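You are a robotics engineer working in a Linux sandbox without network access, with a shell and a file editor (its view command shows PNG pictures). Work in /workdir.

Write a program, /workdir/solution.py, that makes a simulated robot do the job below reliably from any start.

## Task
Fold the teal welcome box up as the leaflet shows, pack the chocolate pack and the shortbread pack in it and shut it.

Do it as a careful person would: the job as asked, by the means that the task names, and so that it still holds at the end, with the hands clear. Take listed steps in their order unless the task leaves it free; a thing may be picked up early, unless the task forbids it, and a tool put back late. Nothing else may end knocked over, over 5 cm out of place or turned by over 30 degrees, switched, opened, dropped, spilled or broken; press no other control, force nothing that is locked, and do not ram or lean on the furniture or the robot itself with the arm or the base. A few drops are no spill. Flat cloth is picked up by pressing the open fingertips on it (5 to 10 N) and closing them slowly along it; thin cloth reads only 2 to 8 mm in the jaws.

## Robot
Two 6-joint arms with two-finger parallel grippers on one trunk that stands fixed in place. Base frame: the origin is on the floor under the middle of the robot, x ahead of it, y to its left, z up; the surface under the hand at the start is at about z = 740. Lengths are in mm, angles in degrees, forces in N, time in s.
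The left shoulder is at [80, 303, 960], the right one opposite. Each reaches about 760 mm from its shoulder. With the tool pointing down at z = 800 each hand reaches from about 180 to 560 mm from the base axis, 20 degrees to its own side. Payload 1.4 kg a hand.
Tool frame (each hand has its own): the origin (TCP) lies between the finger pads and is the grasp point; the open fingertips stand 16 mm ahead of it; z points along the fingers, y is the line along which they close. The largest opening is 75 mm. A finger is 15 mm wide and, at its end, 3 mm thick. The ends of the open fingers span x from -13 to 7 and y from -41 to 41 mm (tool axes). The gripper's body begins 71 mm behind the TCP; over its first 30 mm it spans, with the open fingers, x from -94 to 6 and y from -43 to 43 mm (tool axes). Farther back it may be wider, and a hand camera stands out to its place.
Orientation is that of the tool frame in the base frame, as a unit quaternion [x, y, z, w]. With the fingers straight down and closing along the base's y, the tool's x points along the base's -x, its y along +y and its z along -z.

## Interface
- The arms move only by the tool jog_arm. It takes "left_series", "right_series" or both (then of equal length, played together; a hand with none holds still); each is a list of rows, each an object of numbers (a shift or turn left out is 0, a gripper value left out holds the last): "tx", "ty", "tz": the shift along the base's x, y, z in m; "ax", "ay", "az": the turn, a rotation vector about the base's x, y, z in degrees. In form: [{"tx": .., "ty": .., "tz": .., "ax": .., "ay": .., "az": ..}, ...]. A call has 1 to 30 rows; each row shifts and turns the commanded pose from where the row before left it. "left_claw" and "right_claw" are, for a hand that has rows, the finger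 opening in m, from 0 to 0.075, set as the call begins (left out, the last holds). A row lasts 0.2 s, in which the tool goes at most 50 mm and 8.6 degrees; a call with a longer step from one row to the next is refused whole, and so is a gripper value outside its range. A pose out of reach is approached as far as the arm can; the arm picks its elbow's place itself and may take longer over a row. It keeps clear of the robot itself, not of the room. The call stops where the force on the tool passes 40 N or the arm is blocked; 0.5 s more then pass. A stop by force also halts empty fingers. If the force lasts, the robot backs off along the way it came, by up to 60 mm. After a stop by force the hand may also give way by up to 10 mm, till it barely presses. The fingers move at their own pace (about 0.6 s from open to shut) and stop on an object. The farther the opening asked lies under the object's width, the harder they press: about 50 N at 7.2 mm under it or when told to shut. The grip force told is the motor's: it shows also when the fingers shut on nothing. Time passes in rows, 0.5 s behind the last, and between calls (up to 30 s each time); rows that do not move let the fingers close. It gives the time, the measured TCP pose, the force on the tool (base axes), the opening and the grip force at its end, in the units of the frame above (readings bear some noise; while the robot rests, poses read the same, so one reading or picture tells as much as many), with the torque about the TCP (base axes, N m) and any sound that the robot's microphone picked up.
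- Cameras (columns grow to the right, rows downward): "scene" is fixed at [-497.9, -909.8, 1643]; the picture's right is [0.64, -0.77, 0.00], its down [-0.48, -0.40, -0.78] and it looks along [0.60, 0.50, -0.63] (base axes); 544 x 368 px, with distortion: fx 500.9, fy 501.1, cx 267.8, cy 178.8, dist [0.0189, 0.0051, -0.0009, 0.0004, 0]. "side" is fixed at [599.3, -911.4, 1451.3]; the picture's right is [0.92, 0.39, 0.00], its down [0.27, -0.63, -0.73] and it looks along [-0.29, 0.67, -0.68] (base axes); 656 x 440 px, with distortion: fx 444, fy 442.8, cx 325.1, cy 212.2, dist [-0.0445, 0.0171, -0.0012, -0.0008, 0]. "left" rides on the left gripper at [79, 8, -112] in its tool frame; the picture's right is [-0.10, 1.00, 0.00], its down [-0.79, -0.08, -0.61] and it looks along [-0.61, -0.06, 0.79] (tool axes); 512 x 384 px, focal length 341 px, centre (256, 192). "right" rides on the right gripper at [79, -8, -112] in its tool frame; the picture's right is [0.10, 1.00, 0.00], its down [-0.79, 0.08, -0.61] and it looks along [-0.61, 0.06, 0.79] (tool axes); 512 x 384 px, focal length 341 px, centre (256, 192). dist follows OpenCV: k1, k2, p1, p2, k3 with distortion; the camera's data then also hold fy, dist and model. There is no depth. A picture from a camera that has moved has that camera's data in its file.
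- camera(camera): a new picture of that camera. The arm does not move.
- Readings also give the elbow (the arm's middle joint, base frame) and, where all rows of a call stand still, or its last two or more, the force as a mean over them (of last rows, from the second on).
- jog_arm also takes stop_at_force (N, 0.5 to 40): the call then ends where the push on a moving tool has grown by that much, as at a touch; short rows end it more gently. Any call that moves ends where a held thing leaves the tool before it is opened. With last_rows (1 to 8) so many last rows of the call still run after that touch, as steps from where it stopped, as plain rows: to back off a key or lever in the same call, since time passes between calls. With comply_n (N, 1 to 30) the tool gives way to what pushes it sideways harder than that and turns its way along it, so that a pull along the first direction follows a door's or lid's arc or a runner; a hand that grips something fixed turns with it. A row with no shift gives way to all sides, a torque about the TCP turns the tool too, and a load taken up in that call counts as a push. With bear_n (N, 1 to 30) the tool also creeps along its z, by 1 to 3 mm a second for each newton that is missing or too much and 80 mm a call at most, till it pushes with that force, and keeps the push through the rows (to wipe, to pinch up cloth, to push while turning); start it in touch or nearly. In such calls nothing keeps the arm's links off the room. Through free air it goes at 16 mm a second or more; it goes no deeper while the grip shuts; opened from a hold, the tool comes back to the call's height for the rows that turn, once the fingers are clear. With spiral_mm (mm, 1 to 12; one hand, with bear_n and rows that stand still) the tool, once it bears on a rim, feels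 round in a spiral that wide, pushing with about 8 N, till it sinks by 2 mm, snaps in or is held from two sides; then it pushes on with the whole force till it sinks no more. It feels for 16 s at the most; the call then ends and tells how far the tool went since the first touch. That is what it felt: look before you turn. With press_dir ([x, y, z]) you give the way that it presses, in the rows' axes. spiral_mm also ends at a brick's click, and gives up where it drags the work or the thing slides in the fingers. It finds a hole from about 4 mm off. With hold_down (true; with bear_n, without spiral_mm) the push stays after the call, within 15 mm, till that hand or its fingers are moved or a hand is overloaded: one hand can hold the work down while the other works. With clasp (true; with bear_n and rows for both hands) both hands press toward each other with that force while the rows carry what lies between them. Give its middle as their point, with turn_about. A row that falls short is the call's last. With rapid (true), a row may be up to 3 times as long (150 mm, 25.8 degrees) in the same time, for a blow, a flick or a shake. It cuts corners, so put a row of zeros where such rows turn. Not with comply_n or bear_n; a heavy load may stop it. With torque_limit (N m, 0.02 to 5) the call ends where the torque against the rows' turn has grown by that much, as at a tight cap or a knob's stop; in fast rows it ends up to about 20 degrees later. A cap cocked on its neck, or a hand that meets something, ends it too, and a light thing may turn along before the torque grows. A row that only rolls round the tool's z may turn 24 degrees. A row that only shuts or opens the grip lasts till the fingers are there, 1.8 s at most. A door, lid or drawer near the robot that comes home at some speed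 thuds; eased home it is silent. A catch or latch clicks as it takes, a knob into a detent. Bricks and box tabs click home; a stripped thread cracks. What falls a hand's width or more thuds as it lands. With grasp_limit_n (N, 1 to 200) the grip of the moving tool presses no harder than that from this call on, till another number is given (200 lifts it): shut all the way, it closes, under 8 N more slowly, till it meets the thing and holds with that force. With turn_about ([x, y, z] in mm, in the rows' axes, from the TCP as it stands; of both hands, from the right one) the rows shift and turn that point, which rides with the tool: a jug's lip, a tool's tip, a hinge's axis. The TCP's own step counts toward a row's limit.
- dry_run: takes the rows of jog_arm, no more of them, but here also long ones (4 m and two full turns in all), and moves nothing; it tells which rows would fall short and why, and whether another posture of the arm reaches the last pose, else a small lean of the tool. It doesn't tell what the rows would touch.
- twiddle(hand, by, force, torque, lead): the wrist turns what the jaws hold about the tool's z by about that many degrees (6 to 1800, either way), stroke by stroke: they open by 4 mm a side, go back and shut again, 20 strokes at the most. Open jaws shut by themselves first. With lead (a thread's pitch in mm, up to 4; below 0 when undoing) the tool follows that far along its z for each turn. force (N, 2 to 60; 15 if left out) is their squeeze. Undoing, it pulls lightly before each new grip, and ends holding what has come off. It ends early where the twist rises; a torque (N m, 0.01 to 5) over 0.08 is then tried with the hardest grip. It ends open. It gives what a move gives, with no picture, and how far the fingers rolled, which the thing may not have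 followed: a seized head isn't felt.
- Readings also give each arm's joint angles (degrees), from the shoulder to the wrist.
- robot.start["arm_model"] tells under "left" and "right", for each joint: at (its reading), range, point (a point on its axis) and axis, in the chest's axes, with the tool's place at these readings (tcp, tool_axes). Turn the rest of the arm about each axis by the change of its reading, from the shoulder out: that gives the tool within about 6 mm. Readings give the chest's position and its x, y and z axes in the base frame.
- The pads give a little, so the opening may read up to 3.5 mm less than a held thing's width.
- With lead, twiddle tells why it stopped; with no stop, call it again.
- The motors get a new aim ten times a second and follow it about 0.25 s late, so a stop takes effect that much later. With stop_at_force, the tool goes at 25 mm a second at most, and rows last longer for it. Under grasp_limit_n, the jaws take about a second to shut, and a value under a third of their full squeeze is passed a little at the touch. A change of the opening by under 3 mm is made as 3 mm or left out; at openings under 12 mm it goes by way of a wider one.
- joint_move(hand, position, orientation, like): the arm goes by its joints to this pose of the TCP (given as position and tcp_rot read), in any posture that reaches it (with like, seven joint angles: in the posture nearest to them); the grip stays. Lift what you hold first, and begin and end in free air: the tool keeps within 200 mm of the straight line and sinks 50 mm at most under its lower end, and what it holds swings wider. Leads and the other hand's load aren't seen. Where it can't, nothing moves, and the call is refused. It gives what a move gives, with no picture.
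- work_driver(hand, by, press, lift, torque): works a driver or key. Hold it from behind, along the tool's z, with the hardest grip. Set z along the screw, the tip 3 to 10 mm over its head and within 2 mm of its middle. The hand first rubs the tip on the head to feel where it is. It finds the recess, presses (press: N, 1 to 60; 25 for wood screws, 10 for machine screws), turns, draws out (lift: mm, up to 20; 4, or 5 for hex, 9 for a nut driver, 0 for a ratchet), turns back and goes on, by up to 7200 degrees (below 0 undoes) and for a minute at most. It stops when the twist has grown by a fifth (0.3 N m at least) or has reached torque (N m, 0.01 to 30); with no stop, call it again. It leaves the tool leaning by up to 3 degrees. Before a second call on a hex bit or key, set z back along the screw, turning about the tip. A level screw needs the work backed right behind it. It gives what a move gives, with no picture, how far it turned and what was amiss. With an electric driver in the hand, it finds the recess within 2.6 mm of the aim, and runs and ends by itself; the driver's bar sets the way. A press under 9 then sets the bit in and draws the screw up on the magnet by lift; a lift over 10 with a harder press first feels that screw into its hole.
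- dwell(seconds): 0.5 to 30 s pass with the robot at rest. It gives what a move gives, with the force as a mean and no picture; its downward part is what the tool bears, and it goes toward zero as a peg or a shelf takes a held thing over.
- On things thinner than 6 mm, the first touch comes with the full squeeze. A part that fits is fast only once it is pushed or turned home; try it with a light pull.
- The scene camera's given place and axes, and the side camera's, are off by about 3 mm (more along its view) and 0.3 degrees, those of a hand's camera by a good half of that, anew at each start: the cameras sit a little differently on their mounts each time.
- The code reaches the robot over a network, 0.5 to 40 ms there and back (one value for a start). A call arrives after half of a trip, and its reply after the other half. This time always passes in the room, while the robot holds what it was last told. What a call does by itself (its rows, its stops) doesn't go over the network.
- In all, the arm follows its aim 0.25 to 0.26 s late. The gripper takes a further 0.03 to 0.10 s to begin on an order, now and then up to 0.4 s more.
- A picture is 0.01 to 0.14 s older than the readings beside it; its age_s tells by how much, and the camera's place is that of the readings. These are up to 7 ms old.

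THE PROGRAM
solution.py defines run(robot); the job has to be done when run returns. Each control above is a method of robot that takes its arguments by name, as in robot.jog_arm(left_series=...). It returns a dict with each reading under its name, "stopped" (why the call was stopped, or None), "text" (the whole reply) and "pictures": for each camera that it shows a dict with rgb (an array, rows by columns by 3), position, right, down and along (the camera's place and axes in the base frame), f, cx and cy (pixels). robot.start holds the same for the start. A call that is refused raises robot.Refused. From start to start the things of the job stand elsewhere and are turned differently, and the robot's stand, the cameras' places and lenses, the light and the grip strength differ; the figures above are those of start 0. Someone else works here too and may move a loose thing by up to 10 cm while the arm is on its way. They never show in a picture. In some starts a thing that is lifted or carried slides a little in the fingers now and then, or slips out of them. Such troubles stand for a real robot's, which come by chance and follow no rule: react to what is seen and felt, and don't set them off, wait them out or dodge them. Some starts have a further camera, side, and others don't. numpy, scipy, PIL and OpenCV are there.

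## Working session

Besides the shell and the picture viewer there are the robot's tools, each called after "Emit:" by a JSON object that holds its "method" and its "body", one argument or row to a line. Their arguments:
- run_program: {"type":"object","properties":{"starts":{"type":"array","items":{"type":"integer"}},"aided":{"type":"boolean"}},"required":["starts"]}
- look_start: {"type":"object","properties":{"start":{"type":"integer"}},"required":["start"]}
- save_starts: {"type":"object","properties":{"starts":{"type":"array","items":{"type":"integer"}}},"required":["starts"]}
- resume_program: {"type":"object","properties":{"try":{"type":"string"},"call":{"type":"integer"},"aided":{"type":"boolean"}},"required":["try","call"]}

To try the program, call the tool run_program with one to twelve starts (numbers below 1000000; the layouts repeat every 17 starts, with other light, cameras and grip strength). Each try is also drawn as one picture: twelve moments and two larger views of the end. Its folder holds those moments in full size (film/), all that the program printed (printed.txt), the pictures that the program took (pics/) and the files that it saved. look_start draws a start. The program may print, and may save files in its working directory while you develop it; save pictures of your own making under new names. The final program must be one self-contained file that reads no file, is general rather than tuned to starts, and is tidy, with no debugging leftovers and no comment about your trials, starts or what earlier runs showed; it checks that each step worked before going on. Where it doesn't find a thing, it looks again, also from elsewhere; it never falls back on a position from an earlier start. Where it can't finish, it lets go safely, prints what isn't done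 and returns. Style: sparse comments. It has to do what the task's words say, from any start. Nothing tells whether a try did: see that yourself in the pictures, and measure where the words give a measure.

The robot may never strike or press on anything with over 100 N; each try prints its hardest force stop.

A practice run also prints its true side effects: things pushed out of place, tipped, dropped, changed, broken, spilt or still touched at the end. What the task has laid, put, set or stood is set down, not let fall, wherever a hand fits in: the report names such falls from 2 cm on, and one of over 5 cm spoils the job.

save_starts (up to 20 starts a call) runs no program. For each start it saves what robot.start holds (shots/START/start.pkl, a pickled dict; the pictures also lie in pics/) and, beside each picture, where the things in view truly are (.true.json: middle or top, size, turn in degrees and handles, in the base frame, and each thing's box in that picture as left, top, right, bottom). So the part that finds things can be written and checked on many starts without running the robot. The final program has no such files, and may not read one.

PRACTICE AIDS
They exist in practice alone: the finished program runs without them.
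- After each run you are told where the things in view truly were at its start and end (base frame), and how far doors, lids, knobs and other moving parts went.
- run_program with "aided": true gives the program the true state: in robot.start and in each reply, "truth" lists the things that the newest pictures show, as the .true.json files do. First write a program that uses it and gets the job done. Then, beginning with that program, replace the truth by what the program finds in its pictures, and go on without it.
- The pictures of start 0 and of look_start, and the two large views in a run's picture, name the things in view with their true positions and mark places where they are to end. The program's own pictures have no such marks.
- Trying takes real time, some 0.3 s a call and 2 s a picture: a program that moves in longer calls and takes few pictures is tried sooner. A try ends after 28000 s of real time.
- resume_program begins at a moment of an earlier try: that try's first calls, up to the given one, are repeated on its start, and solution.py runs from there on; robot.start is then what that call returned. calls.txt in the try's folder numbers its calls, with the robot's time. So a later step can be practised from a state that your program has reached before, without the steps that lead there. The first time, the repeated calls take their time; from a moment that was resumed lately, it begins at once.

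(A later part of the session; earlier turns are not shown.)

```bash
cd /workdir/dev; cat /tmp/hist.sh; grep -n "stage\|take hold of the flap\|TROUBLE" runs 2>/dev/null | head -1; cd /workdir; ls runs | tail -14; for r in runs/096_*; do echo == $r; grep -n "take hold of the flap" -A9 $r/log.txt | grep -E "take hold|stage" | cut -c1-230; done
```

```text
# usage: hist folder from to
dev/G $1 ${4:-135} 'checkpoint|short |sight|bear -|closed|held in|seen|clamp' | awk -v a=$2 -v b=$3 '{n=($1=="look"||$1=="!")?$2:$1} n+0>=a && n+0<=b' | sed -E 's/^look ([0-9]+) .*\| /L\1 /' | grep -vE '^L[0-9]+ [0-9]+,-?[0-9]+ y-?[0-9]+ *$'
094_start1732
095_start1732
096_start3401
096_start3402
096_start3405
096_start3407
096_start3408
096_start3410
096_start3411
096_start3412
096_start3413
096_start3414
096_start3415
096_start3416
== runs/096_start3401
478:707 take hold of the flap  ('flap', np.float64(0.01), 'right', 1, -45, 0, -4.86) (-1, 0, 0) 0.75 T 400,6 y180 
481-718 stage 1 tip [ -3.  229.7 172.2] w 1.9 T 401,0 y180 bear+=86 flap=0
482-719 stage 2 tip [ -3.4  86.7 223.1] w 2.2 T 401,-1 y180 back=87 lid=5
483-721 stage 3 tip [ -2.6 229.2 175.9] w 2.2 T 400,-1 y179 lid=1
484-722 stage 4 tip [ -2.5 230.1 142. ] w 2.2 T 401,-1 y180 bear+=85 lid=3 flap=107
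485-724 stage 5 tip [ -2.7 231.2 159.7] w 2.2 T 400,-1 y179 flap=65
598:1081 take hold of the flap  ('flap', np.float64(60.98), 'right', 1, -45, 0, np.float64(-4.18)) (-1, 0, 0) 0.75 T 401,7 y180 
601-1091 stage 1 tip [ -8.1 238.6 169.8] w 1.9 T 398,-1 y180 z744 t1 lid=28 flap=-2
602-1092 stage 2 tip [ -6.4  89.3 226.4] w 1.9 T 397,0 y180 back=77 lid=17
603-1094 stage 3 tip [ -5.  234.4 175.7] w 1.9 T 397,0 y179 bear+=86 lid=12
604-1095 stage 4 tip [ -5.4 229.9 141.3] w 1.9 T 398,0 y180 bear+=85 lid=16 flap=104
605-1097 stage 5 tip [ -3.4 234.8 158.3] w 1.9 T 397,-1 y179 flap=62
== runs/096_start3402
382:632 take hold of the flap  ('flap', np.float64(0.01), 'right', 1, -45, 0, -4.86) (-1, 0, 0) 0.75 T 404,12 y180 
385-643 stage 1 tip [ -3.6 231.3 173.2] w 2.1 T 404,5 y179 bear+=86 flap=-0
386-644 stage 2 tip [ -7.1  86.1 225.2] w 2.1 T 405,5 y180 back=86 lid=7
387-646 stage 3 tip [ -4.1 232.8 174.2] w 2.1 T 404,4 y179 lid=2
388-647 stage 4 tip [ -5.4 228.7 141.2] w 2.1 T 405,4 y180 back=37 flap=107
389-649 stage 5 tip [ -4.8 233.  159.1] w 2.1 T 404,4 y179 flap=66
466:889 take hold of the flap  ('flap', np.float64(57.99), 'right', 1, -30, 0, np.float64(-4.13)) (-1, 0, 0) 0.75 T 404,14 y175 
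469-900 stage 1 tip [ -7.5 232.9 167.4] w 2.1 T 404,4 y176 z743 t1 lid=32 flap=-2
470-901 stage 2 tip [ -8.1  85.9 222.9] w 2.1 T 405,3 y176 z743 t1 top=76 back=73 lid=23
471-903 stage 3 tip [ -4.7 229.1 175. ] w 2.1 T 404,3 y175 bear+=85 inner=105 lid=15
472-904 stage 4 tip [ -7.  250.7 115.6] w 2.1 T 404,3 y175 back=14 lid=22 flap=102
473-906 stage 5 tip [ -5.8 227.8 157.6] w 2.1 T 404,3 y175 bear+=78 lid=32 flap=57
== runs/096_start3405
561:964 take hold of the flap  ('flap', np.float64(0.0), 'right', 1, -45, 0, -4.86) (-1, 0, 0) 0.75 T 406,14 y179 
564-975 stage 1 tip [ -4.  230.8 175.3] w 2.0 T 405,9 y179 bear+=86 lid=2 flap=1
565-976 stage 2 tip [ -6.3  86.2 228.4] w 2.0 T 406,8 y179 back=85 lid=7
566-978 stage 3 tip [ -4.  231.5 177.3] w 2.0 T 405,7 y179 inner=100 lid=1
567-979 stage 4 tip [ -5.4 225.2 140.7] w 2.0 T 406,7 y179 back=36 flap=108
568-981 stage 5 tip [ -3.9 230.9 160. ] w 2.0 T 406,7 y179 flap=66
655:1201 take hold of the flap  ('flap', np.float64(61.55), 'right', 1, -30, 25, np.float64(-4.22)) (-1, 0, 0) 0.75 T 401,9 y179 
658-1211 stage 1 tip [ 16.4 236.5 169.2] w 2.0 T 400,4 y179 bear+=86 lid=3 flap=2
659-1212 stage 2 tip [ 15.1  91.7 226.1] w 2.0 T 400,3 y180 back=84 lid=6
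660-1214 stage 3 tip [ 18.6 234.7 171.9] w 2.0 T 399,2 y179 lid=1
661-1215 stage 4 tip [ 18.3 232.3 136.7] w 2.0 T 400,2 y179 flap=108
662-1217 stage 5 tip [ 19.2 235.  156.4] w 2.0 T 399,2 y179 flap=66
== runs/096_start3407
563:913 take hold of the flap  ('flap', np.float64(0.01), 'right', 1, -30, 0, -4.93) (-1, 0, 0) 0.75 T 407,11 y180 
566-924 stage 1 tip [ -3.4 229.8 171.3] w 1.9 T 406,8 y180 bear+=86 lid=2 flap=1
567-925 stage 2 tip [ -5.6  86.  225.5] w 1.9 T 407,8 y-180 back=85 lid=7
568-927 stage 3 tip [ -2.8 230.7 173. ] w 1.9 T 406,6 y179 lid=1
569-928 stage 4 tip [ -5.5 229.  138.9] w 1.9 T 407,6 y180 back=36 lid=3 flap=108
570-930 stage 5 tip [ -3.1 231.4 158.3] w 1.9 T 406,6 y179 flap=66
642:1138 take hold of the flap  ('flap', np.float64(61.99), 'right', 1, -30, 25, np.float64(-4.21)) (-1, 0, 0) 0.75 T 403,9 y180 
645-1148 stage 1 tip [ 20.2 233.  168.4] w 2.3 T 403,4 y-180 bear+=86 lid=3 flap=2
646-1149 stage 2 tip [ 18.2  89.4 223.6] w 2.3 T 403,3 y-180 back=86 lid=6 flap=-0
647-1151 stage 3 tip [ 22.2 231.4 171.5] w 2.3 T 403,2 y180 inner=102 lid=1
648-1152 stage 4 tip [ 19.7 233.9 141.8] w 2.3 T 403,2 y-180 flap=108
649-1154 stage 5 tip [ 21.5 234.4 157.5] w 2.3 T 403,2 y180 flap=66
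== runs/096_start3408
406:693 take hold of the flap  ('flap', np.float64(0.01), 'right', 1, -45, 0, -4.86) (-1, 0, 0) 0.76 T 387,8 y-179 
409-704 stage 1 tip [ -2.9 224.9 176.4] w 1.9 T 388,4 y-180 bear+=86 flap=1
410-705 stage 2 tip [ -5.   81.4 224.8] w 1.9 T 389,3 y-179 back=87 lid=6
411-707 stage 3 tip [ -3.2 226.2 177.8] w 1.9 T 388,2 y-180 lid=1
412-708 stage 4 tip [ -2.7 227.1 140.7] w 1.9 T 388,2 y-179 back=37 lid=3 flap=108
413-710 stage 5 tip [ -3.3 227.3 162.4] w 1.9 T 388,1 y-179 flap=65
505:999 take hold of the flap  ('flap', np.float64(62.79), 'right', 1, -30, 25, np.float64(-4.2)) (-1, 0, 0) 0.75 T 390,13 y-179 
508-1009 stage 1 tip [ 16.5 237.9 170.9] w 1.9 T 392,-1 y-179 z744 t2 lid=31 flap=-3
509-1010 stage 2 tip [ 14.7  89.4 223.2] w 1.9 T 393,0 y-179 z743 t1 back=73 lid=23 flap=-5
510-1012 stage 3 tip [ 20.5 235.  174.8] w 1.9 T 391,0 y-180 z742 t1 lid=15 flap=-3
511-1013 stage 4 tip [ 20.  236.  135.8] w 1.9 T 392,1 y-179 top=79 inner=102 lid=23 flap=104
512-1015 stage 5 tip [ 20.4 235.8 156.5] w 1.9 T 391,0 y-180 flap=59
616:1233 take hold of the flap  ('flap', np.float64(61.33), 'right', 1, -45, -25, np.float64(-4.14)) (-1, 0, 0) 0.22 T 392,10 y-179 
619-1243 stage 1 tip [-29.7 223.8 192.5] w 1.9 T 394,-5 y-179 z743 t1 lid=41 flap=-3
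620-1244 stage 2 tip [-32.2  68.1 228.9] w 1.9 T 394,-5 y-178 bear+=88 flap=-8
621-1246 stage 3 tip [-23.1 226.2 190.5] w 1.9 T 392,-7 y-180 bear+=83 flap=-4
622-1247 stage 4 tip [-30.8 219.2 140.1] w 1.9 T 394,-7 y-178 back=10 lid=38 flap=104
623-1249 stage 5 tip [-23.1 229.5 169. ] w 1.9 T 392,-9 y-180 lid=33 flap=64
685:1371 take hold of the flap  ('flap', np.float64(56.53), 'right', 1, -30, 25, np.float64(-4.3)) (-1, 0, 0) 0.22 T 387,6 y-178 
688-1381 stage 1 tip [ 15.3 222.8 189. ] w 1.9 T 389,-9 y-178 z743 t1 lid=40 flap=-0
689-1382 stage 2 tip [ 11.6  67.8 223.6] w 1.9 T 391,-11 y-177 bear+=88 inner=95 lid=42 flap=-7
690-1384 stage 3 tip [ 20.9 226.8 184.7] w 1.9 T 388,-13 y-179 bear+=83 flap=-1
691-1385 stage 4 tip [ 17.6 225.7 136. ] w 1.9 T 389,-12 y-178 back=13 lid=33 flap=109
692-1387 stage 5 tip [ 23.1 229.  163.4] w 1.9 T 386,-13 y-180 flap=67
752:1507 take hold of the flap  ('flap', np.float64(59.87), 'right', 1, -30, 25, np.float64(-4.24)) (-1, 0, 0) 0.25 T 387,5 y-178 
755-1517 stage 1 tip [ 16.1 226.8 187.6] w 1.9 T 389,-10 y-179 z743 t1 lid=42 flap=-4
756-1518 stage 2 tip [ 13.3  69.4 225. ] w 1.9 T 391,-12 y-178 bear+=88 flap=-13
757-1520 stage 3 tip [ 21.3 229.8 184.6] w 1.9 T 388,-14 y-179 bear+=83 lid=45 flap=-6
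758-1521 stage 4 tip [ 19.6 227.9 134.1] w 1.9 T 388,-13 y-179 back=9 lid=35 flap=105
759-1523 stage 5 tip [ 26.1 234.2 161.7] w 1.9 T 386,-14 y180 back=11 lid=32 flap=65
823:1650 take hold of the flap  ('flap', np.float64(53.86), 'right', 1, -30, 25, np.float64(-4.34)) (-1, 0, 0) 0.26 T 388,8 y-178 
826-1660 stage 1 tip [ 17.8 225.4 191.2] w 2.2 T 384,-7 y-179 z745 t2 lid=40 flap=-9
827-1661 stage 2 tip [ 14.   67.6 227.2] w 1.9 T 386,-7 y-178 z743 t1 top=84 inner=97 back=72 lid=34 flap=-15
828-1663 stage 3 tip [ 23.5 223.4 182.4] w 2.2 T 383,-9 y-180 lid=48 flap=-10
829-1664 stage 4 tip [ 22.3 225.1 138.4] w 1.9 T 384,-7 y-179 back=9 lid=38 flap=99
830-1666 stage 5 tip [ 27.5 229.3 164.6] w 1.9 T 382,-8 y179 back=11 lid=34 flap=59
== runs/096_start3410
353:593 take hold of the flap  ('flap', np.float64(0.01), 'right', 1, -45, 0, -4.86) (-1, 0, 0) 0.75 T 404,13 y179 
356-604 stage 1 tip [ -7.2 232.3 177.9] w 2.0 T 403,8 y178 bear+=87 lid=2 flap=-0
357-605 stage 2 tip [-11.3  80.1 232.4] w 2.0 T 404,8 y179 back=86 lid=8 flap=-4
358-607 stage 3 tip [ -8.7 236.2 176.6] w 2.0 T 403,7 y178 lid=2 flap=2
359-608 stage 4 tip [-10.2 222.7 139.3] w 2.0 T 403,7 y179 back=35 flap=108
360-610 stage 5 tip [ -5.  234.5 157.8] w 2.0 T 402,7 y178 flap=68
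432:823 take hold of the flap  ('flap', np.float64(61.97), 'right', 1, -45, 0, np.float64(-4.16)) (-1, 0, 0) 0.75 T 407,7 y180 
435-833 stage 1 tip [-11.  240.5 173.8] w 2.0 T 403,-1 y179 lid=3 flap=1
436-834 stage 2 tip [-12.8  90.8 230.8] w 2.0 T 403,-2 y179 back=85 lid=7 flap=-3
437-836 stage 3 tip [-10.5 239.6 176.3] w 2.0 T 402,-3 y179 lid=2 flap=1
438-837 stage 4 tip [ -8.9 228.2 143.2] w 2.1 T 402,-2 y179 flap=107
439-839 stage 5 tip [ -6.3 236.7 158.9] w 2.0 T 402,-2 y178 flap=67
== runs/096_start3411
368:637 take hold of the flap  ('flap', np.float64(0.01), 'right', 1, -45, 0, -4.86) (-1, 0, 0) 0.75 T 405,9 y-180 
371-648 stage 1 tip [ -3.7 231.4 173.3] w 2.1 T 405,1 y179 bear+=86 lid=2 flap=1
372-649 stage 2 tip [ -5.5  85.7 226.3] w 2.1 T 405,1 y180 back=85 lid=7
373-651 stage 3 tip [ -3.  233.9 174.4] w 2.1 T 405,0 y180 lid=1
374-652 stage 4 tip [ -3.9 228.6 138.3] w 2.1 T 405,0 y180 back=36 flap=108
375-654 stage 5 tip [ -4.6 234.3 158.4] w 2.1 T 405,0 y180 flap=67
441:832 take hold of the flap  ('flap', np.float64(61.85), 'right', 1, -45, -25, np.float64(-4.14)) (-1, 0, 0) 0.75 T 405,11 y180 
444-842 stage 1 tip [-34.  235.1 173.8] w 2.1 T 405,6 y-180 lid=3 flap=1
445-843 stage 2 tip [-33.4  90.1 226.9] w 2.1 T 405,5 y180 back=85 lid=6 flap=-1
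446-845 stage 3 tip [-31.1 233.4 176.1] w 2.1 T 404,4 y180 lid=1
447-846 stage 4 tip [-31.  230.9 141.5] w 2.1 T 404,5 y180 flap=107
448-848 stage 5 tip [-31.3 236.8 159.2] w 2.1 T 404,5 y180 flap=66
== runs/096_start3412
353:603 take hold of the flap  ('flap', np.float64(0.01), 'right', 1, -45, 0, -4.86) (-1, 0, 0) 0.75 T 395,6 y179 
356-614 stage 1 tip [ -4.2 227.8 175.4] w 1.9 T 396,-2 y179 bear+=86 lid=2 flap=-0
357-615 stage 2 tip [ -5.3  84.5 224.2] w 1.9 T 396,-3 y179 back=87 lid=6
358-617 stage 3 tip [ -1.9 230.1 175.1] w 1.9 T 395,-3 y179 lid=1
359-618 stage 4 tip [ -3.5 228.6 143.8] w 1.9 T 396,-3 y179 lid=3 flap=107
360-620 stage 5 tip [ -2.6 231.  160.3] w 1.9 T 396,-4 y179 flap=65
436:857 take hold of the flap  ('flap', np.float64(59.56), 'right', 1, -45, 0, np.float64(-4.2)) (-1, 0, 0) 0.75 T 397,9 y-180 
439-867 stage 1 tip [ -7.5 234.3 176.4] w 1.9 T 396,-2 y-180 lid=3 flap=0
440-868 stage 2 tip [ -7.3  85.2 226.9] w 1.9 T 395,-2 y180 z742 t1 back=87 lid=6 flap=-1
441-870 stage 3 tip [ -5.1 232.5 178.4] w 1.9 T 395,-3 y180 bear+=86 inner=102 lid=1
442-871 stage 4 tip [ -5.5 228.3 145.6] w 2.2 T 395,-3 y180 flap=107
443-873 stage 5 tip [ -4.  232.8 162.1] w 1.9 T 395,-3 y179 flap=66
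== runs/096_start3413
336:575 take hold of the flap  ('flap', np.float64(0.01), 'right', 1, -45, 0, -4.86) (-1, 0, 0) 0.68 T 400,16 y179 
339-586 stage 1 tip [ -3.1 214.3 183.9] w 2.0 T 400,11 y179 bear+=86 flap=0
340-587 stage 2 tip [ -5.   67.6 222.9] w 2.0 T 400,11 y179 back=88 lid=10
341-589 stage 3 tip [ -3.  215.1 185.7] w 2.0 T 400,10 y179 lid=5
342-590 stage 4 tip [ -4.8 217.1 151.6] w 2.2 T 400,10 y179 back=38 lid=8 flap=108
343-592 stage 5 tip [ -4.1 218.4 170.6] w 2.0 T 400,10 y179 flap=66
421:814 take hold of the flap  ('flap', np.float64(62.16), 'right', 1, -45, 0, np.float64(-4.16)) (-1, 0, 0) 0.75 T 400,14 y-180 
424-824 stage 1 tip [ -1.2 232.9 167.8] w 2.2 T 400,6 y-180 z744 t2 lid=31 flap=-3
425-825 stage 2 tip [ -2.5  86.4 222.5] w 2.2 T 400,5 y-179 z744 t2 bear+=88 top=74 inner=106 lid=26 flap=-5
426-827 stage 3 tip [ -0.9 230.  171. ] w 2.2 T 400,5 y-180 bear+=84 lid=19 flap=-4
427-828 stage 4 tip [ -3.5 229.7 137.5] w 2.2 T 401,5 y-180 back=17 lid=30 flap=100
428-830 stage 5 tip [ -2.8 229.8 156.7] w 2.2 T 401,5 y-179 bear+=79 lid=32 flap=56
588:1104 take hold of the flap  ('flap', np.float64(49.91), 'right', 1, -30, 25, np.float64(-4.41)) (-1, 0, 0) 0.09 T 398,5 y-179 
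591-1114 stage 1 tip [ 20.4 218.2 176.4] w 2.2 T 397,-9 y-178 z744 t2 lid=41 flap=-7
592-1115 stage 2 tip [ 21.4  73.2 221.3] w 2.2 T 396,-11 y-179 z747 t3 bear+=88 top=81 inner=100 lid=34
593-1117 stage 3 tip [ 22.6 217.5 181.4] w 2.2 T 396,-10 y-179 bear+=85 back=70 lid=23
594-1118 stage 4 tip [ 19.4 214.2 143.8] w 2.2 T 397,-10 y-178 bear+=81 lid=52 flap=93
595-1120 stage 5 tip [ 21.7 215.7 166.1] w 2.2 T 397,-11 y-179 lid=41 flap=52
632:1200 take hold of the flap  ('flap', np.float64(47.84), 'right', 1, -45, 0, np.float64(-4.39)) (-1, 15, 0) 0.29 T 398,5 y-179 
635-1210 stage 1 tip [ -2.9 220.8 175.5] w 2.2 T 398,-8 y-179 z743 t1 lid=39 flap=-7
636-1211 stage 2 tip [ -2.2  76.5 220.2] w 2.2 T 397,-10 y-179 z744 t2 top=72 inner=108 back=69 lid=33
637-1213 stage 3 tip [  0.5 221.3 179.3] w 2.2 T 397,-9 y-179 bear-=84 lid=23
638-1214 stage 4 tip [ -2.6 222.2 140.1] w 2.2 T 398,-9 y-179 back=9 lid=44 flap=97
639-1216 stage 5 tip [ -2.2 221.7 163.1] w 2.2 T 398,-9 y-179 bear-=78 lid=37 flap=56
685:1313 take hold of the flap  ('flap', np.float64(50.32), 'right', 1, -30, 25, np.float64(-4.4)) (-1, 0, 0) 0.21 T 399,8 y-179 
688-1323 stage 1 tip [ 18.2 213.7 188.5] w 2.2 T 400,8 y-179 z753 t8 lid=40 flap=-2
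689-1324 stage 2 tip [ 18.1  56.  230.1] w 2.2 T 401,9 y-178 z765 t17 fear+=88 inner=52 lid=84 flap=-16
690-1326 stage 3 tip [ 18.9 213.8 188.5] w 2.2 T 400,5 y-179 z751 t7 front=61 top=66 lid=40 flap=-4
691-1327 stage 4 tip [ 16.9 206.1 146.2] w 2.2 T 400,4 y-179 lid=45 flap=96
692-1329 stage 5 tip [ 20.  210.9 171.6] w 2.2 T 399,2 y-179 z746 t4 lid=42 flap=56
== runs/096_start3414
383:657 take hold of the flap  ('flap', np.float64(0.0), 'right', 1, -45, 0, -4.86) (-1, 0, 0) 0.75 T 405,8 y179 
386-668 stage 1 tip [ -2.6 229.4 173.8] w 2.0 T 406,2 y179 bear+=86 lid=2 flap=1
387-669 stage 2 tip [ -3.4  84.4 224.4] w 2.1 T 406,1 y180 back=87 lid=6
388-671 stage 3 tip [ -0.7 230.8 174.7] w 2.0 T 405,1 y179 lid=1
389-672 stage 4 tip [ -4.6 226.7 142.8] w 2.1 T 406,0 y179 lid=3 flap=107
390-674 stage 5 tip [ -1.  229.9 160.9] w 2.1 T 405,0 y179 flap=66
464:886 take hold of the flap  ('flap', np.float64(60.7), 'right', 1, -45, 0, np.float64(-4.18)) (-1, 0, 0) 0.75 T 404,12 y180 
467-896 stage 1 tip [ -5.8 235.  171.7] w 2.0 T 404,7 y-180 bear+=86 lid=3 flap=2
468-897 stage 2 tip [ -5.6  87.3 226.7] w 2.1 T 404,7 y-179 back=86 lid=6 flap=-1
469-899 stage 3 tip [ -2.4 235.  173.1] w 2.0 T 403,6 y180 lid=1 flap=2
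470-900 stage 4 tip [ -4.5 228.1 139.7] w 2.1 T 403,6 y-180 back=38 flap=108
471-902 stage 5 tip [ -2.5 233.8 157.8] w 2.0 T 403,6 y180 flap=67
== runs/096_start3415
712:1033 take hold of the flap  ('flap', np.float64(0.03), 'right', 1, -45, 0, -4.86) (-1, 0, 0) 0.76 T 398,17 y-179 
715-1044 stage 1 tip [ -3.6 233.2 169.8] w 2.0 T 399,12 y-179 bear+=86 flap=0
716-1045 stage 2 tip [ -4.4  90.1 226.7] w 2.0 T 400,11 y-179 back=85 lid=6
717-1047 stage 3 tip [ -2.7 232.9 171.8] w 2.0 T 399,11 y-180 lid=1
718-1048 stage 4 tip [ -5.9 229.2 135.3] w 2.0 T 400,11 y-179 lid=2 flap=107
719-1050 stage 5 tip [ -3.8 234.  154.9] w 2.0 T 400,11 y-179 flap=65
793:1266 take hold of the flap  ('flap', np.float64(61.06), 'right', 1, -45, 0, np.float64(-4.17)) (-1, 0, 0) 0.75 T 397,10 y180 
796-1276 stage 1 tip [ -4.7 237.9 173.9] w 2.0 T 398,5 y-180 lid=3 flap=2
797-1277 stage 2 tip [ -6.3  86.2 230.4] w 2.0 T 399,4 y-179 back=85 lid=8 flap=-3
798-1279 stage 3 tip [ -2.9 239.2 176.2] w 2.0 T 398,3 y180 bear+=86 lid=1 flap=1
799-1280 stage 4 tip [ -6.  233.7 128.1] w 2.0 T 399,3 y-180 back=33 flap=111
800-1282 stage 5 tip [ -2.3 239.3 153.5] w 2.0 T 398,2 y180 flap=69
== runs/096_start3416
349:581 take hold of the flap  ('flap', np.float64(0.01), 'right', 1, -30, 25, -4.91) (-1, 0, 0) 0.75 T 398,5 y180 
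352-592 stage 1 tip [ 18.9 234.4 169.9] w 2.0 T 398,-1 y179 bear+=86 lid=2 flap=0
353-593 stage 2 tip [ 18.3  92.4 225.2] w 2.1 T 398,-2 y179 bear+=89 back=84 lid=6
354-595 stage 3 tip [ 20.8 235.1 171.9] w 2.0 T 397,-3 y179 bear+=86 lid=1
355-596 stage 4 tip [ 19.7 233.8 135.8] w 2.1 T 397,-3 y179 bear+=84 lid=3 flap=108
356-598 stage 5 tip [ 19.2 233.7 157. ] w 2.1 T 397,-3 y179 flap=64
422:777 take hold of the flap  ('flap', np.float64(61.33), 'right', 1, -45, 0, np.float64(-4.17)) (-1, 0, 0) 0.75 T 403,2 y-180 
425-787 stage 1 tip [ -6.8 231.4 173.6] w 2.0 T 403,-6 y-180 lid=3 flap=2
426-788 stage 2 tip [ -6.   86.3 227. ] w 2.1 T 403,-6 y-180 z742 t1 back=86 lid=6
427-790 stage 3 tip [ -3.1 231.9 174.3] w 2.0 T 402,-6 y180 bear+=86 lid=1
428-791 stage 4 tip [ -3.7 228.9 141.7] w 2.1 T 403,-6 y180 flap=107
429-793 stage 5 tip [ -3.6 232.5 158.7] w 2.0 T 403,-6 y180 flap=66
```

```bash
cd /workdir; bash /tmp/hist.sh 096_start3413 800 835 200; cat /tmp/ang.py; python3 /tmp/ang.py 096_start3413 812 832 right; python3 /tmp/ang.py 096_start3411 830 850 right
```

```text
L805 399,14 y174 wing+=91
805 move the box ('side+', 'left', 1, 0, 0, 25, 0.0) None 1 399,14 y174 
809 shut tip [92.4 -4.3 27.5] w 2.2 51.1 398,14 y174 
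810 stage 1 tip [90.5 5.1 27.9] w 2.2 400,13 y180 
814 take hold of the flap ('flap', (62.16), 'right', 1, -45, 0, (-4.16)) (-1, 0, 0) 0.75 400,14 y-180 
817 shut tip [ 5.2 -78.1 26. ] w 8.8 26.5 400,15 y-180 inner=103
823 shut tip [ -4.8 294.8 34.5] w 2.2 51.5 401,13 y-180 flap=60
824 stage 1 tip [ -1.2 232.9 167.8] w 2.2 400,6 y-180 z744 t2 lid=31 flap=-3
825 stage 2 tip [ -2.5 86.4 222.5] w 2.2 400,5 y-179 z744 t2 bear+=88 top=74 inner=106 lid=26 flap=-5
827 stage 3 tip [ -0.9 230. 171. ] w 2.2 400,5 y-180 bear+=84 lid=19 flap=-4
828 stage 4 tip [ -3.5 229.7 137.5] w 2.2 401,5 y-180 back=17 lid=30 flap=100
830 stage 5 tip [ -2.8 229.8 156.7] w 2.2 401,5 y-179 bear+=79 lid=32 flap=56
import pickle, sys, numpy as np
tr = {t[0]:t for t in pickle.load(open('/workdir/runs/'+sys.argv[1]+'/trace.pkl','rb'))}
S = {'right side': 's+', 'left side': 's-', 'right back ear': 'be+', 'left back ear': 'be-', 'front wall': 'f', 'wall top': 't', 'back wall': 'b', 'lid': 'l', 'lid flap': 'fl', 'right lid wing': 'w+', 'left lid wing': 'w-'}
h = sys.argv[4]
for n in range(int(sys.argv[2]), int(sys.argv[3])+1):
    r = tr[n][3]; T = {t['name'].replace('teal welcome box ',''): t for t in r.get('truth') or []}
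    cmd = tr[n][4][h][0][0]
    print(n, tr[n][1][:4], ' '.join(f"{v}={T[k]['now']:.0f}" for k, v in S.items() if k in T), 'F', np.round(r.get(h+'_wrist_force', 0)), 'w', r.get(h+'_width'), 'g', r.get(h+'_grip_force'), 'lead', np.round(cmd - r.get(h+'_position', cmd)), (r.get('stopped') or '')[:50])
812 jog_ s+=89 s-=89 be+=78 be-=78 f=90 t=77 b=4 l=0 w+=91 F [ 5. -0.  3.] w 74.9 g 0.0 lead [ 1. -0.  0.] 
813 jog_ s+=89 s-=89 be+=78 be-=78 f=90 t=77 b=4 l=0 w+=91 F [ 4. -1.  3.] w 74.9 g 0.0 lead [ 1. -0.  1.] 
814 came s+=89 s-=89 be+=78 be-=78 f=90 t=77 b=4 l=0 w+=91 F 0 w None g None lead [0. 0. 0.] 
815 jog_ s+=89 s-=89 be+=78 be-=78 f=90 t=77 b=4 l=0 fl=62 F [ 4. -1.  2.] w 74.9 g 0.0 lead [ 1. -0.  2.] 
816 jog_ s+=89 s-=89 be+=78 be-=78 f=90 t=77 b=4 l=0 fl=62 F [ 4. -1.  3.] w 74.9 g 0.0 lead [ 1. -0.  2.] 
817 jog_ s+=89 s-=89 be+=78 be-=78 f=90 t=77 b=4 l=0 fl=62 F [4. 0. 2.] w 74.9 g 0.0 lead [ 2. -0.  2.] 
818 jog_ s+=89 s-=89 be+=78 be-=78 f=90 t=77 b=5 l=0 fl=62 F [ 4. -1.  2.] w 74.9 g 0.0 lead [ 2. -0.  2.] 
819 jog_ s+=89 s-=89 be+=78 f=90 t=77 l=0 fl=62 w+=91 w-=91 F [ 0. -1.  5.] w 65.9 g 0.1 lead [-6.  6. -5.] 
820 jog_ s+=89 s-=89 be+=78 f=90 t=77 l=0 fl=62 w+=91 w-=91 F [ 1. -2.  4.] w 65.9 g 0.1 lead [-4. -0. -6.] 
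821 jog_ s+=89 s-=89 be+=78 f=90 t=77 l=0 fl=62 w+=91 w-=91 F [ 1. -2.  5.] w 65.9 g 0.1 lead [-4.  0. -6.] 
822 jog_ s+=89 s-=89 be+=78 f=90 t=77 l=0 fl=63 w+=91 w-=91 F [-5.  2.  6.] w 29.9 g 0.0 lead [7. 1. 3.] 
823 jog_ s+=89 s-=89 be+=78 f=90 t=77 l=0 fl=60 w+=91 w-=91 F [-6.  3.  4.] w 2.2 g 51.5 lead [ 8. -1.  4.] 
824 jog_ s+=88 s-=88 be+=79 f=90 t=77 l=31 fl=-3 w+=91 w-=91 F [  0.  -1. -10.] w 2.2 g 50.3 lead [ 5.  4. 20.] 
825 jog_ s+=88 s-=88 be+=88 f=90 t=74 l=26 fl=-5 w+=91 w-=91 F [-5. -9. -7.] w 2.2 g 51.4 lead [2. 6. 7.] 
826 dwel s+=88 s-=89 be+=88 f=90 t=74 l=26 fl=-5 w+=91 w-=91 F [-4. -7. -7.] w 2.2 g 51.1 lead [2. 7. 7.] 
827 jog_ s+=88 s-=89 be+=84 f=90 t=74 l=19 fl=-4 w+=91 w-=91 F [1. 1. 3.] w 2.2 g 51.0 lead [0. 3. 2.] 
828 jog_ s+=88 s-=89 f=90 t=74 b=17 l=30 fl=100 w+=91 w-=91 F [-4. -8.  2.] w 2.2 g 51.4 lead [ 1.  6. -1.] 
829 dwel s+=88 s-=89 f=90 t=74 b=18 l=30 fl=100 w+=91 w-=91 F [-3. -7.  2.] w 2.2 g 50.8 lead [ 0.  5. -2.] 
830 jog_ s+=88 s-=88 be+=79 f=90 t=74 l=32 fl=56 w+=91 w-=91 F [5. 6. 1.] w 2.2 g 51.1 lead [1. 4. 5.] 
831 jog_ s+=88 s-=88 be+=79 f=90 t=74 l=26 fl=56 w+=91 w-=91 F [ 6.  5. -1.] w 30.1 g 0.1 lead [1. 3. 4.] 
832 jog_ s+=88 s-=88 be+=78 f=90 t=74 l=18 fl=56 w+=91 w-=91 F [ 2. -1. -5.] w 30.1 g 0.0 lead [ 0.  1. 13.] 
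830 jog_ s+=89 s-=89 be+=84 be-=84 f=90 t=78 b=4 l=-1 w+=90 F [ 1.  2. -3.] w 74.9 g 0.1 lead [-4. -2.  7.] 
831 jog_ s+=89 s-=89 be+=84 be-=84 f=90 t=78 b=4 l=-1 w+=90 F [ 1.  1. -4.] w 74.9 g 0.1 lead [-5. -2.  7.] 
832 came s+=89 s-=89 be+=84 be-=84 f=90 t=78 b=4 l=-1 w+=90 F 0 w None g None lead [0. 0. 0.] 
833 jog_ s+=89 s-=89 be+=84 be-=84 f=90 t=78 b=4 l=-1 fl=63 F [ 1.  0. -2.] w 74.9 g 0.1 lead [-5. -1.  5.] 
834 jog_ s+=89 s-=89 be+=84 be-=84 f=90 t=78 b=4 l=-1 fl=63 F [ 1. -0. -3.] w 74.9 g 0.2 lead [-5. -1.  5.] 
835 jog_ s+=89 s-=89 be+=84 be-=84 f=90 t=78 b=4 l=-1 fl=63 F [ 1.  0. -2.] w 74.9 g 0.0 lead [-5. -1.  5.] 
836 jog_ s+=89 s-=89 be+=84 be-=84 f=90 t=78 b=4 l=-1 fl=63 F [ 2. -0. -2.] w 74.9 g 0.0 lead [-5. -1.  4.] 
837 jog_ s+=89 s-=89 be+=84 f=90 t=78 l=-1 fl=63 w+=90 w-=91 F [ 0. -1.  5.] w 66.0 g 0.0 lead [-5.  8. -5.] 
838 jog_ s+=89 s-=89 be+=84 f=90 t=78 l=-1 fl=63 w+=90 w-=91 F [-0. -3.  5.] w 66.0 g 0.0 lead [-3.  3. -8.] 
839 jog_ s+=89 s-=89 be+=84 f=90 t=78 l=-1 fl=63 w+=90 w-=91 F [ 0. -3.  5.] w 66.0 g 0.1 lead [-4.  2. -6.] 
840 jog_ s+=89 s-=89 be+=84 f=90 t=78 l=-1 fl=63 w+=90 w-=91 F [-5.  2.  5.] w 29.9 g 0.1 lead [ 6. -1.  1.] 
841 jog_ s+=89 s-=89 be+=84 f=90 t=79 l=-2 fl=61 w+=90 w-=91 F [-4.  2.  5.] w 2.1 g 55.3 lead [ 4.  2. -0.] 
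842 jog_ s+=89 s-=89 be+=86 f=90 t=78 l=3 fl=1 w+=90 w-=91 F [  2.   0. -10.] w 2.1 g 55.3 lead [-1.  4. 14.] 
843 jog_ s+=89 s-=89 f=90 t=78 b=85 l=6 fl=-1 w+=90 w-=91 F [-5. -9. -7.] w 2.1 g 55.0 lead [-3.  7.  2.] 
844 dwel s+=89 s-=89 f=90 t=78 b=85 l=6 fl=-0 w+=90 w-=91 F [-4. -7. -5.] w 2.1 g 54.5 lead [-3.  7.  2.] 
845 jog_ s+=89 s-=89 be+=86 f=90 t=78 l=1 fl=-1 w+=90 w-=91 F [ 0. -1.  5.] w 2.1 g 54.9 lead [-4.  5. -5.] 
846 jog_ s+=89 s-=89 be+=84 f=90 t=78 l=1 fl=107 w+=90 w-=91 F [-3. -7.  4.] w 2.1 g 55.0 lead [ 1.  8. -8.] 
847 dwel s+=89 s-=89 be+=84 f=90 t=78 l=1 fl=107 w+=90 w-=91 F [-2. -6.  3.] w 2.1 g 54.7 lead [ 1.  7. -8.] 
848 jog_ s+=89 s-=89 be+=85 f=90 t=78 l=1 fl=66 w+=90 w-=91 F [6. 5. 1.] w 2.1 g 54.9 lead [-0.  8.  4.] 
849 jog_ s+=89 s-=89 be+=84 f=90 t=78 l=0 fl=62 w+=90 w-=91 F [ 5.  3. -0.] w 29.9 g 0.1 lead [-0.  4.  5.] 
850 jog_ s+=89 s-=89 be+=84 f=90 t=78 l=0 fl=62 w+=90 w-=91 F [ 2. -1. -4.] w 29.9 g 0.1 lead [-1.  1. 13.] 
```

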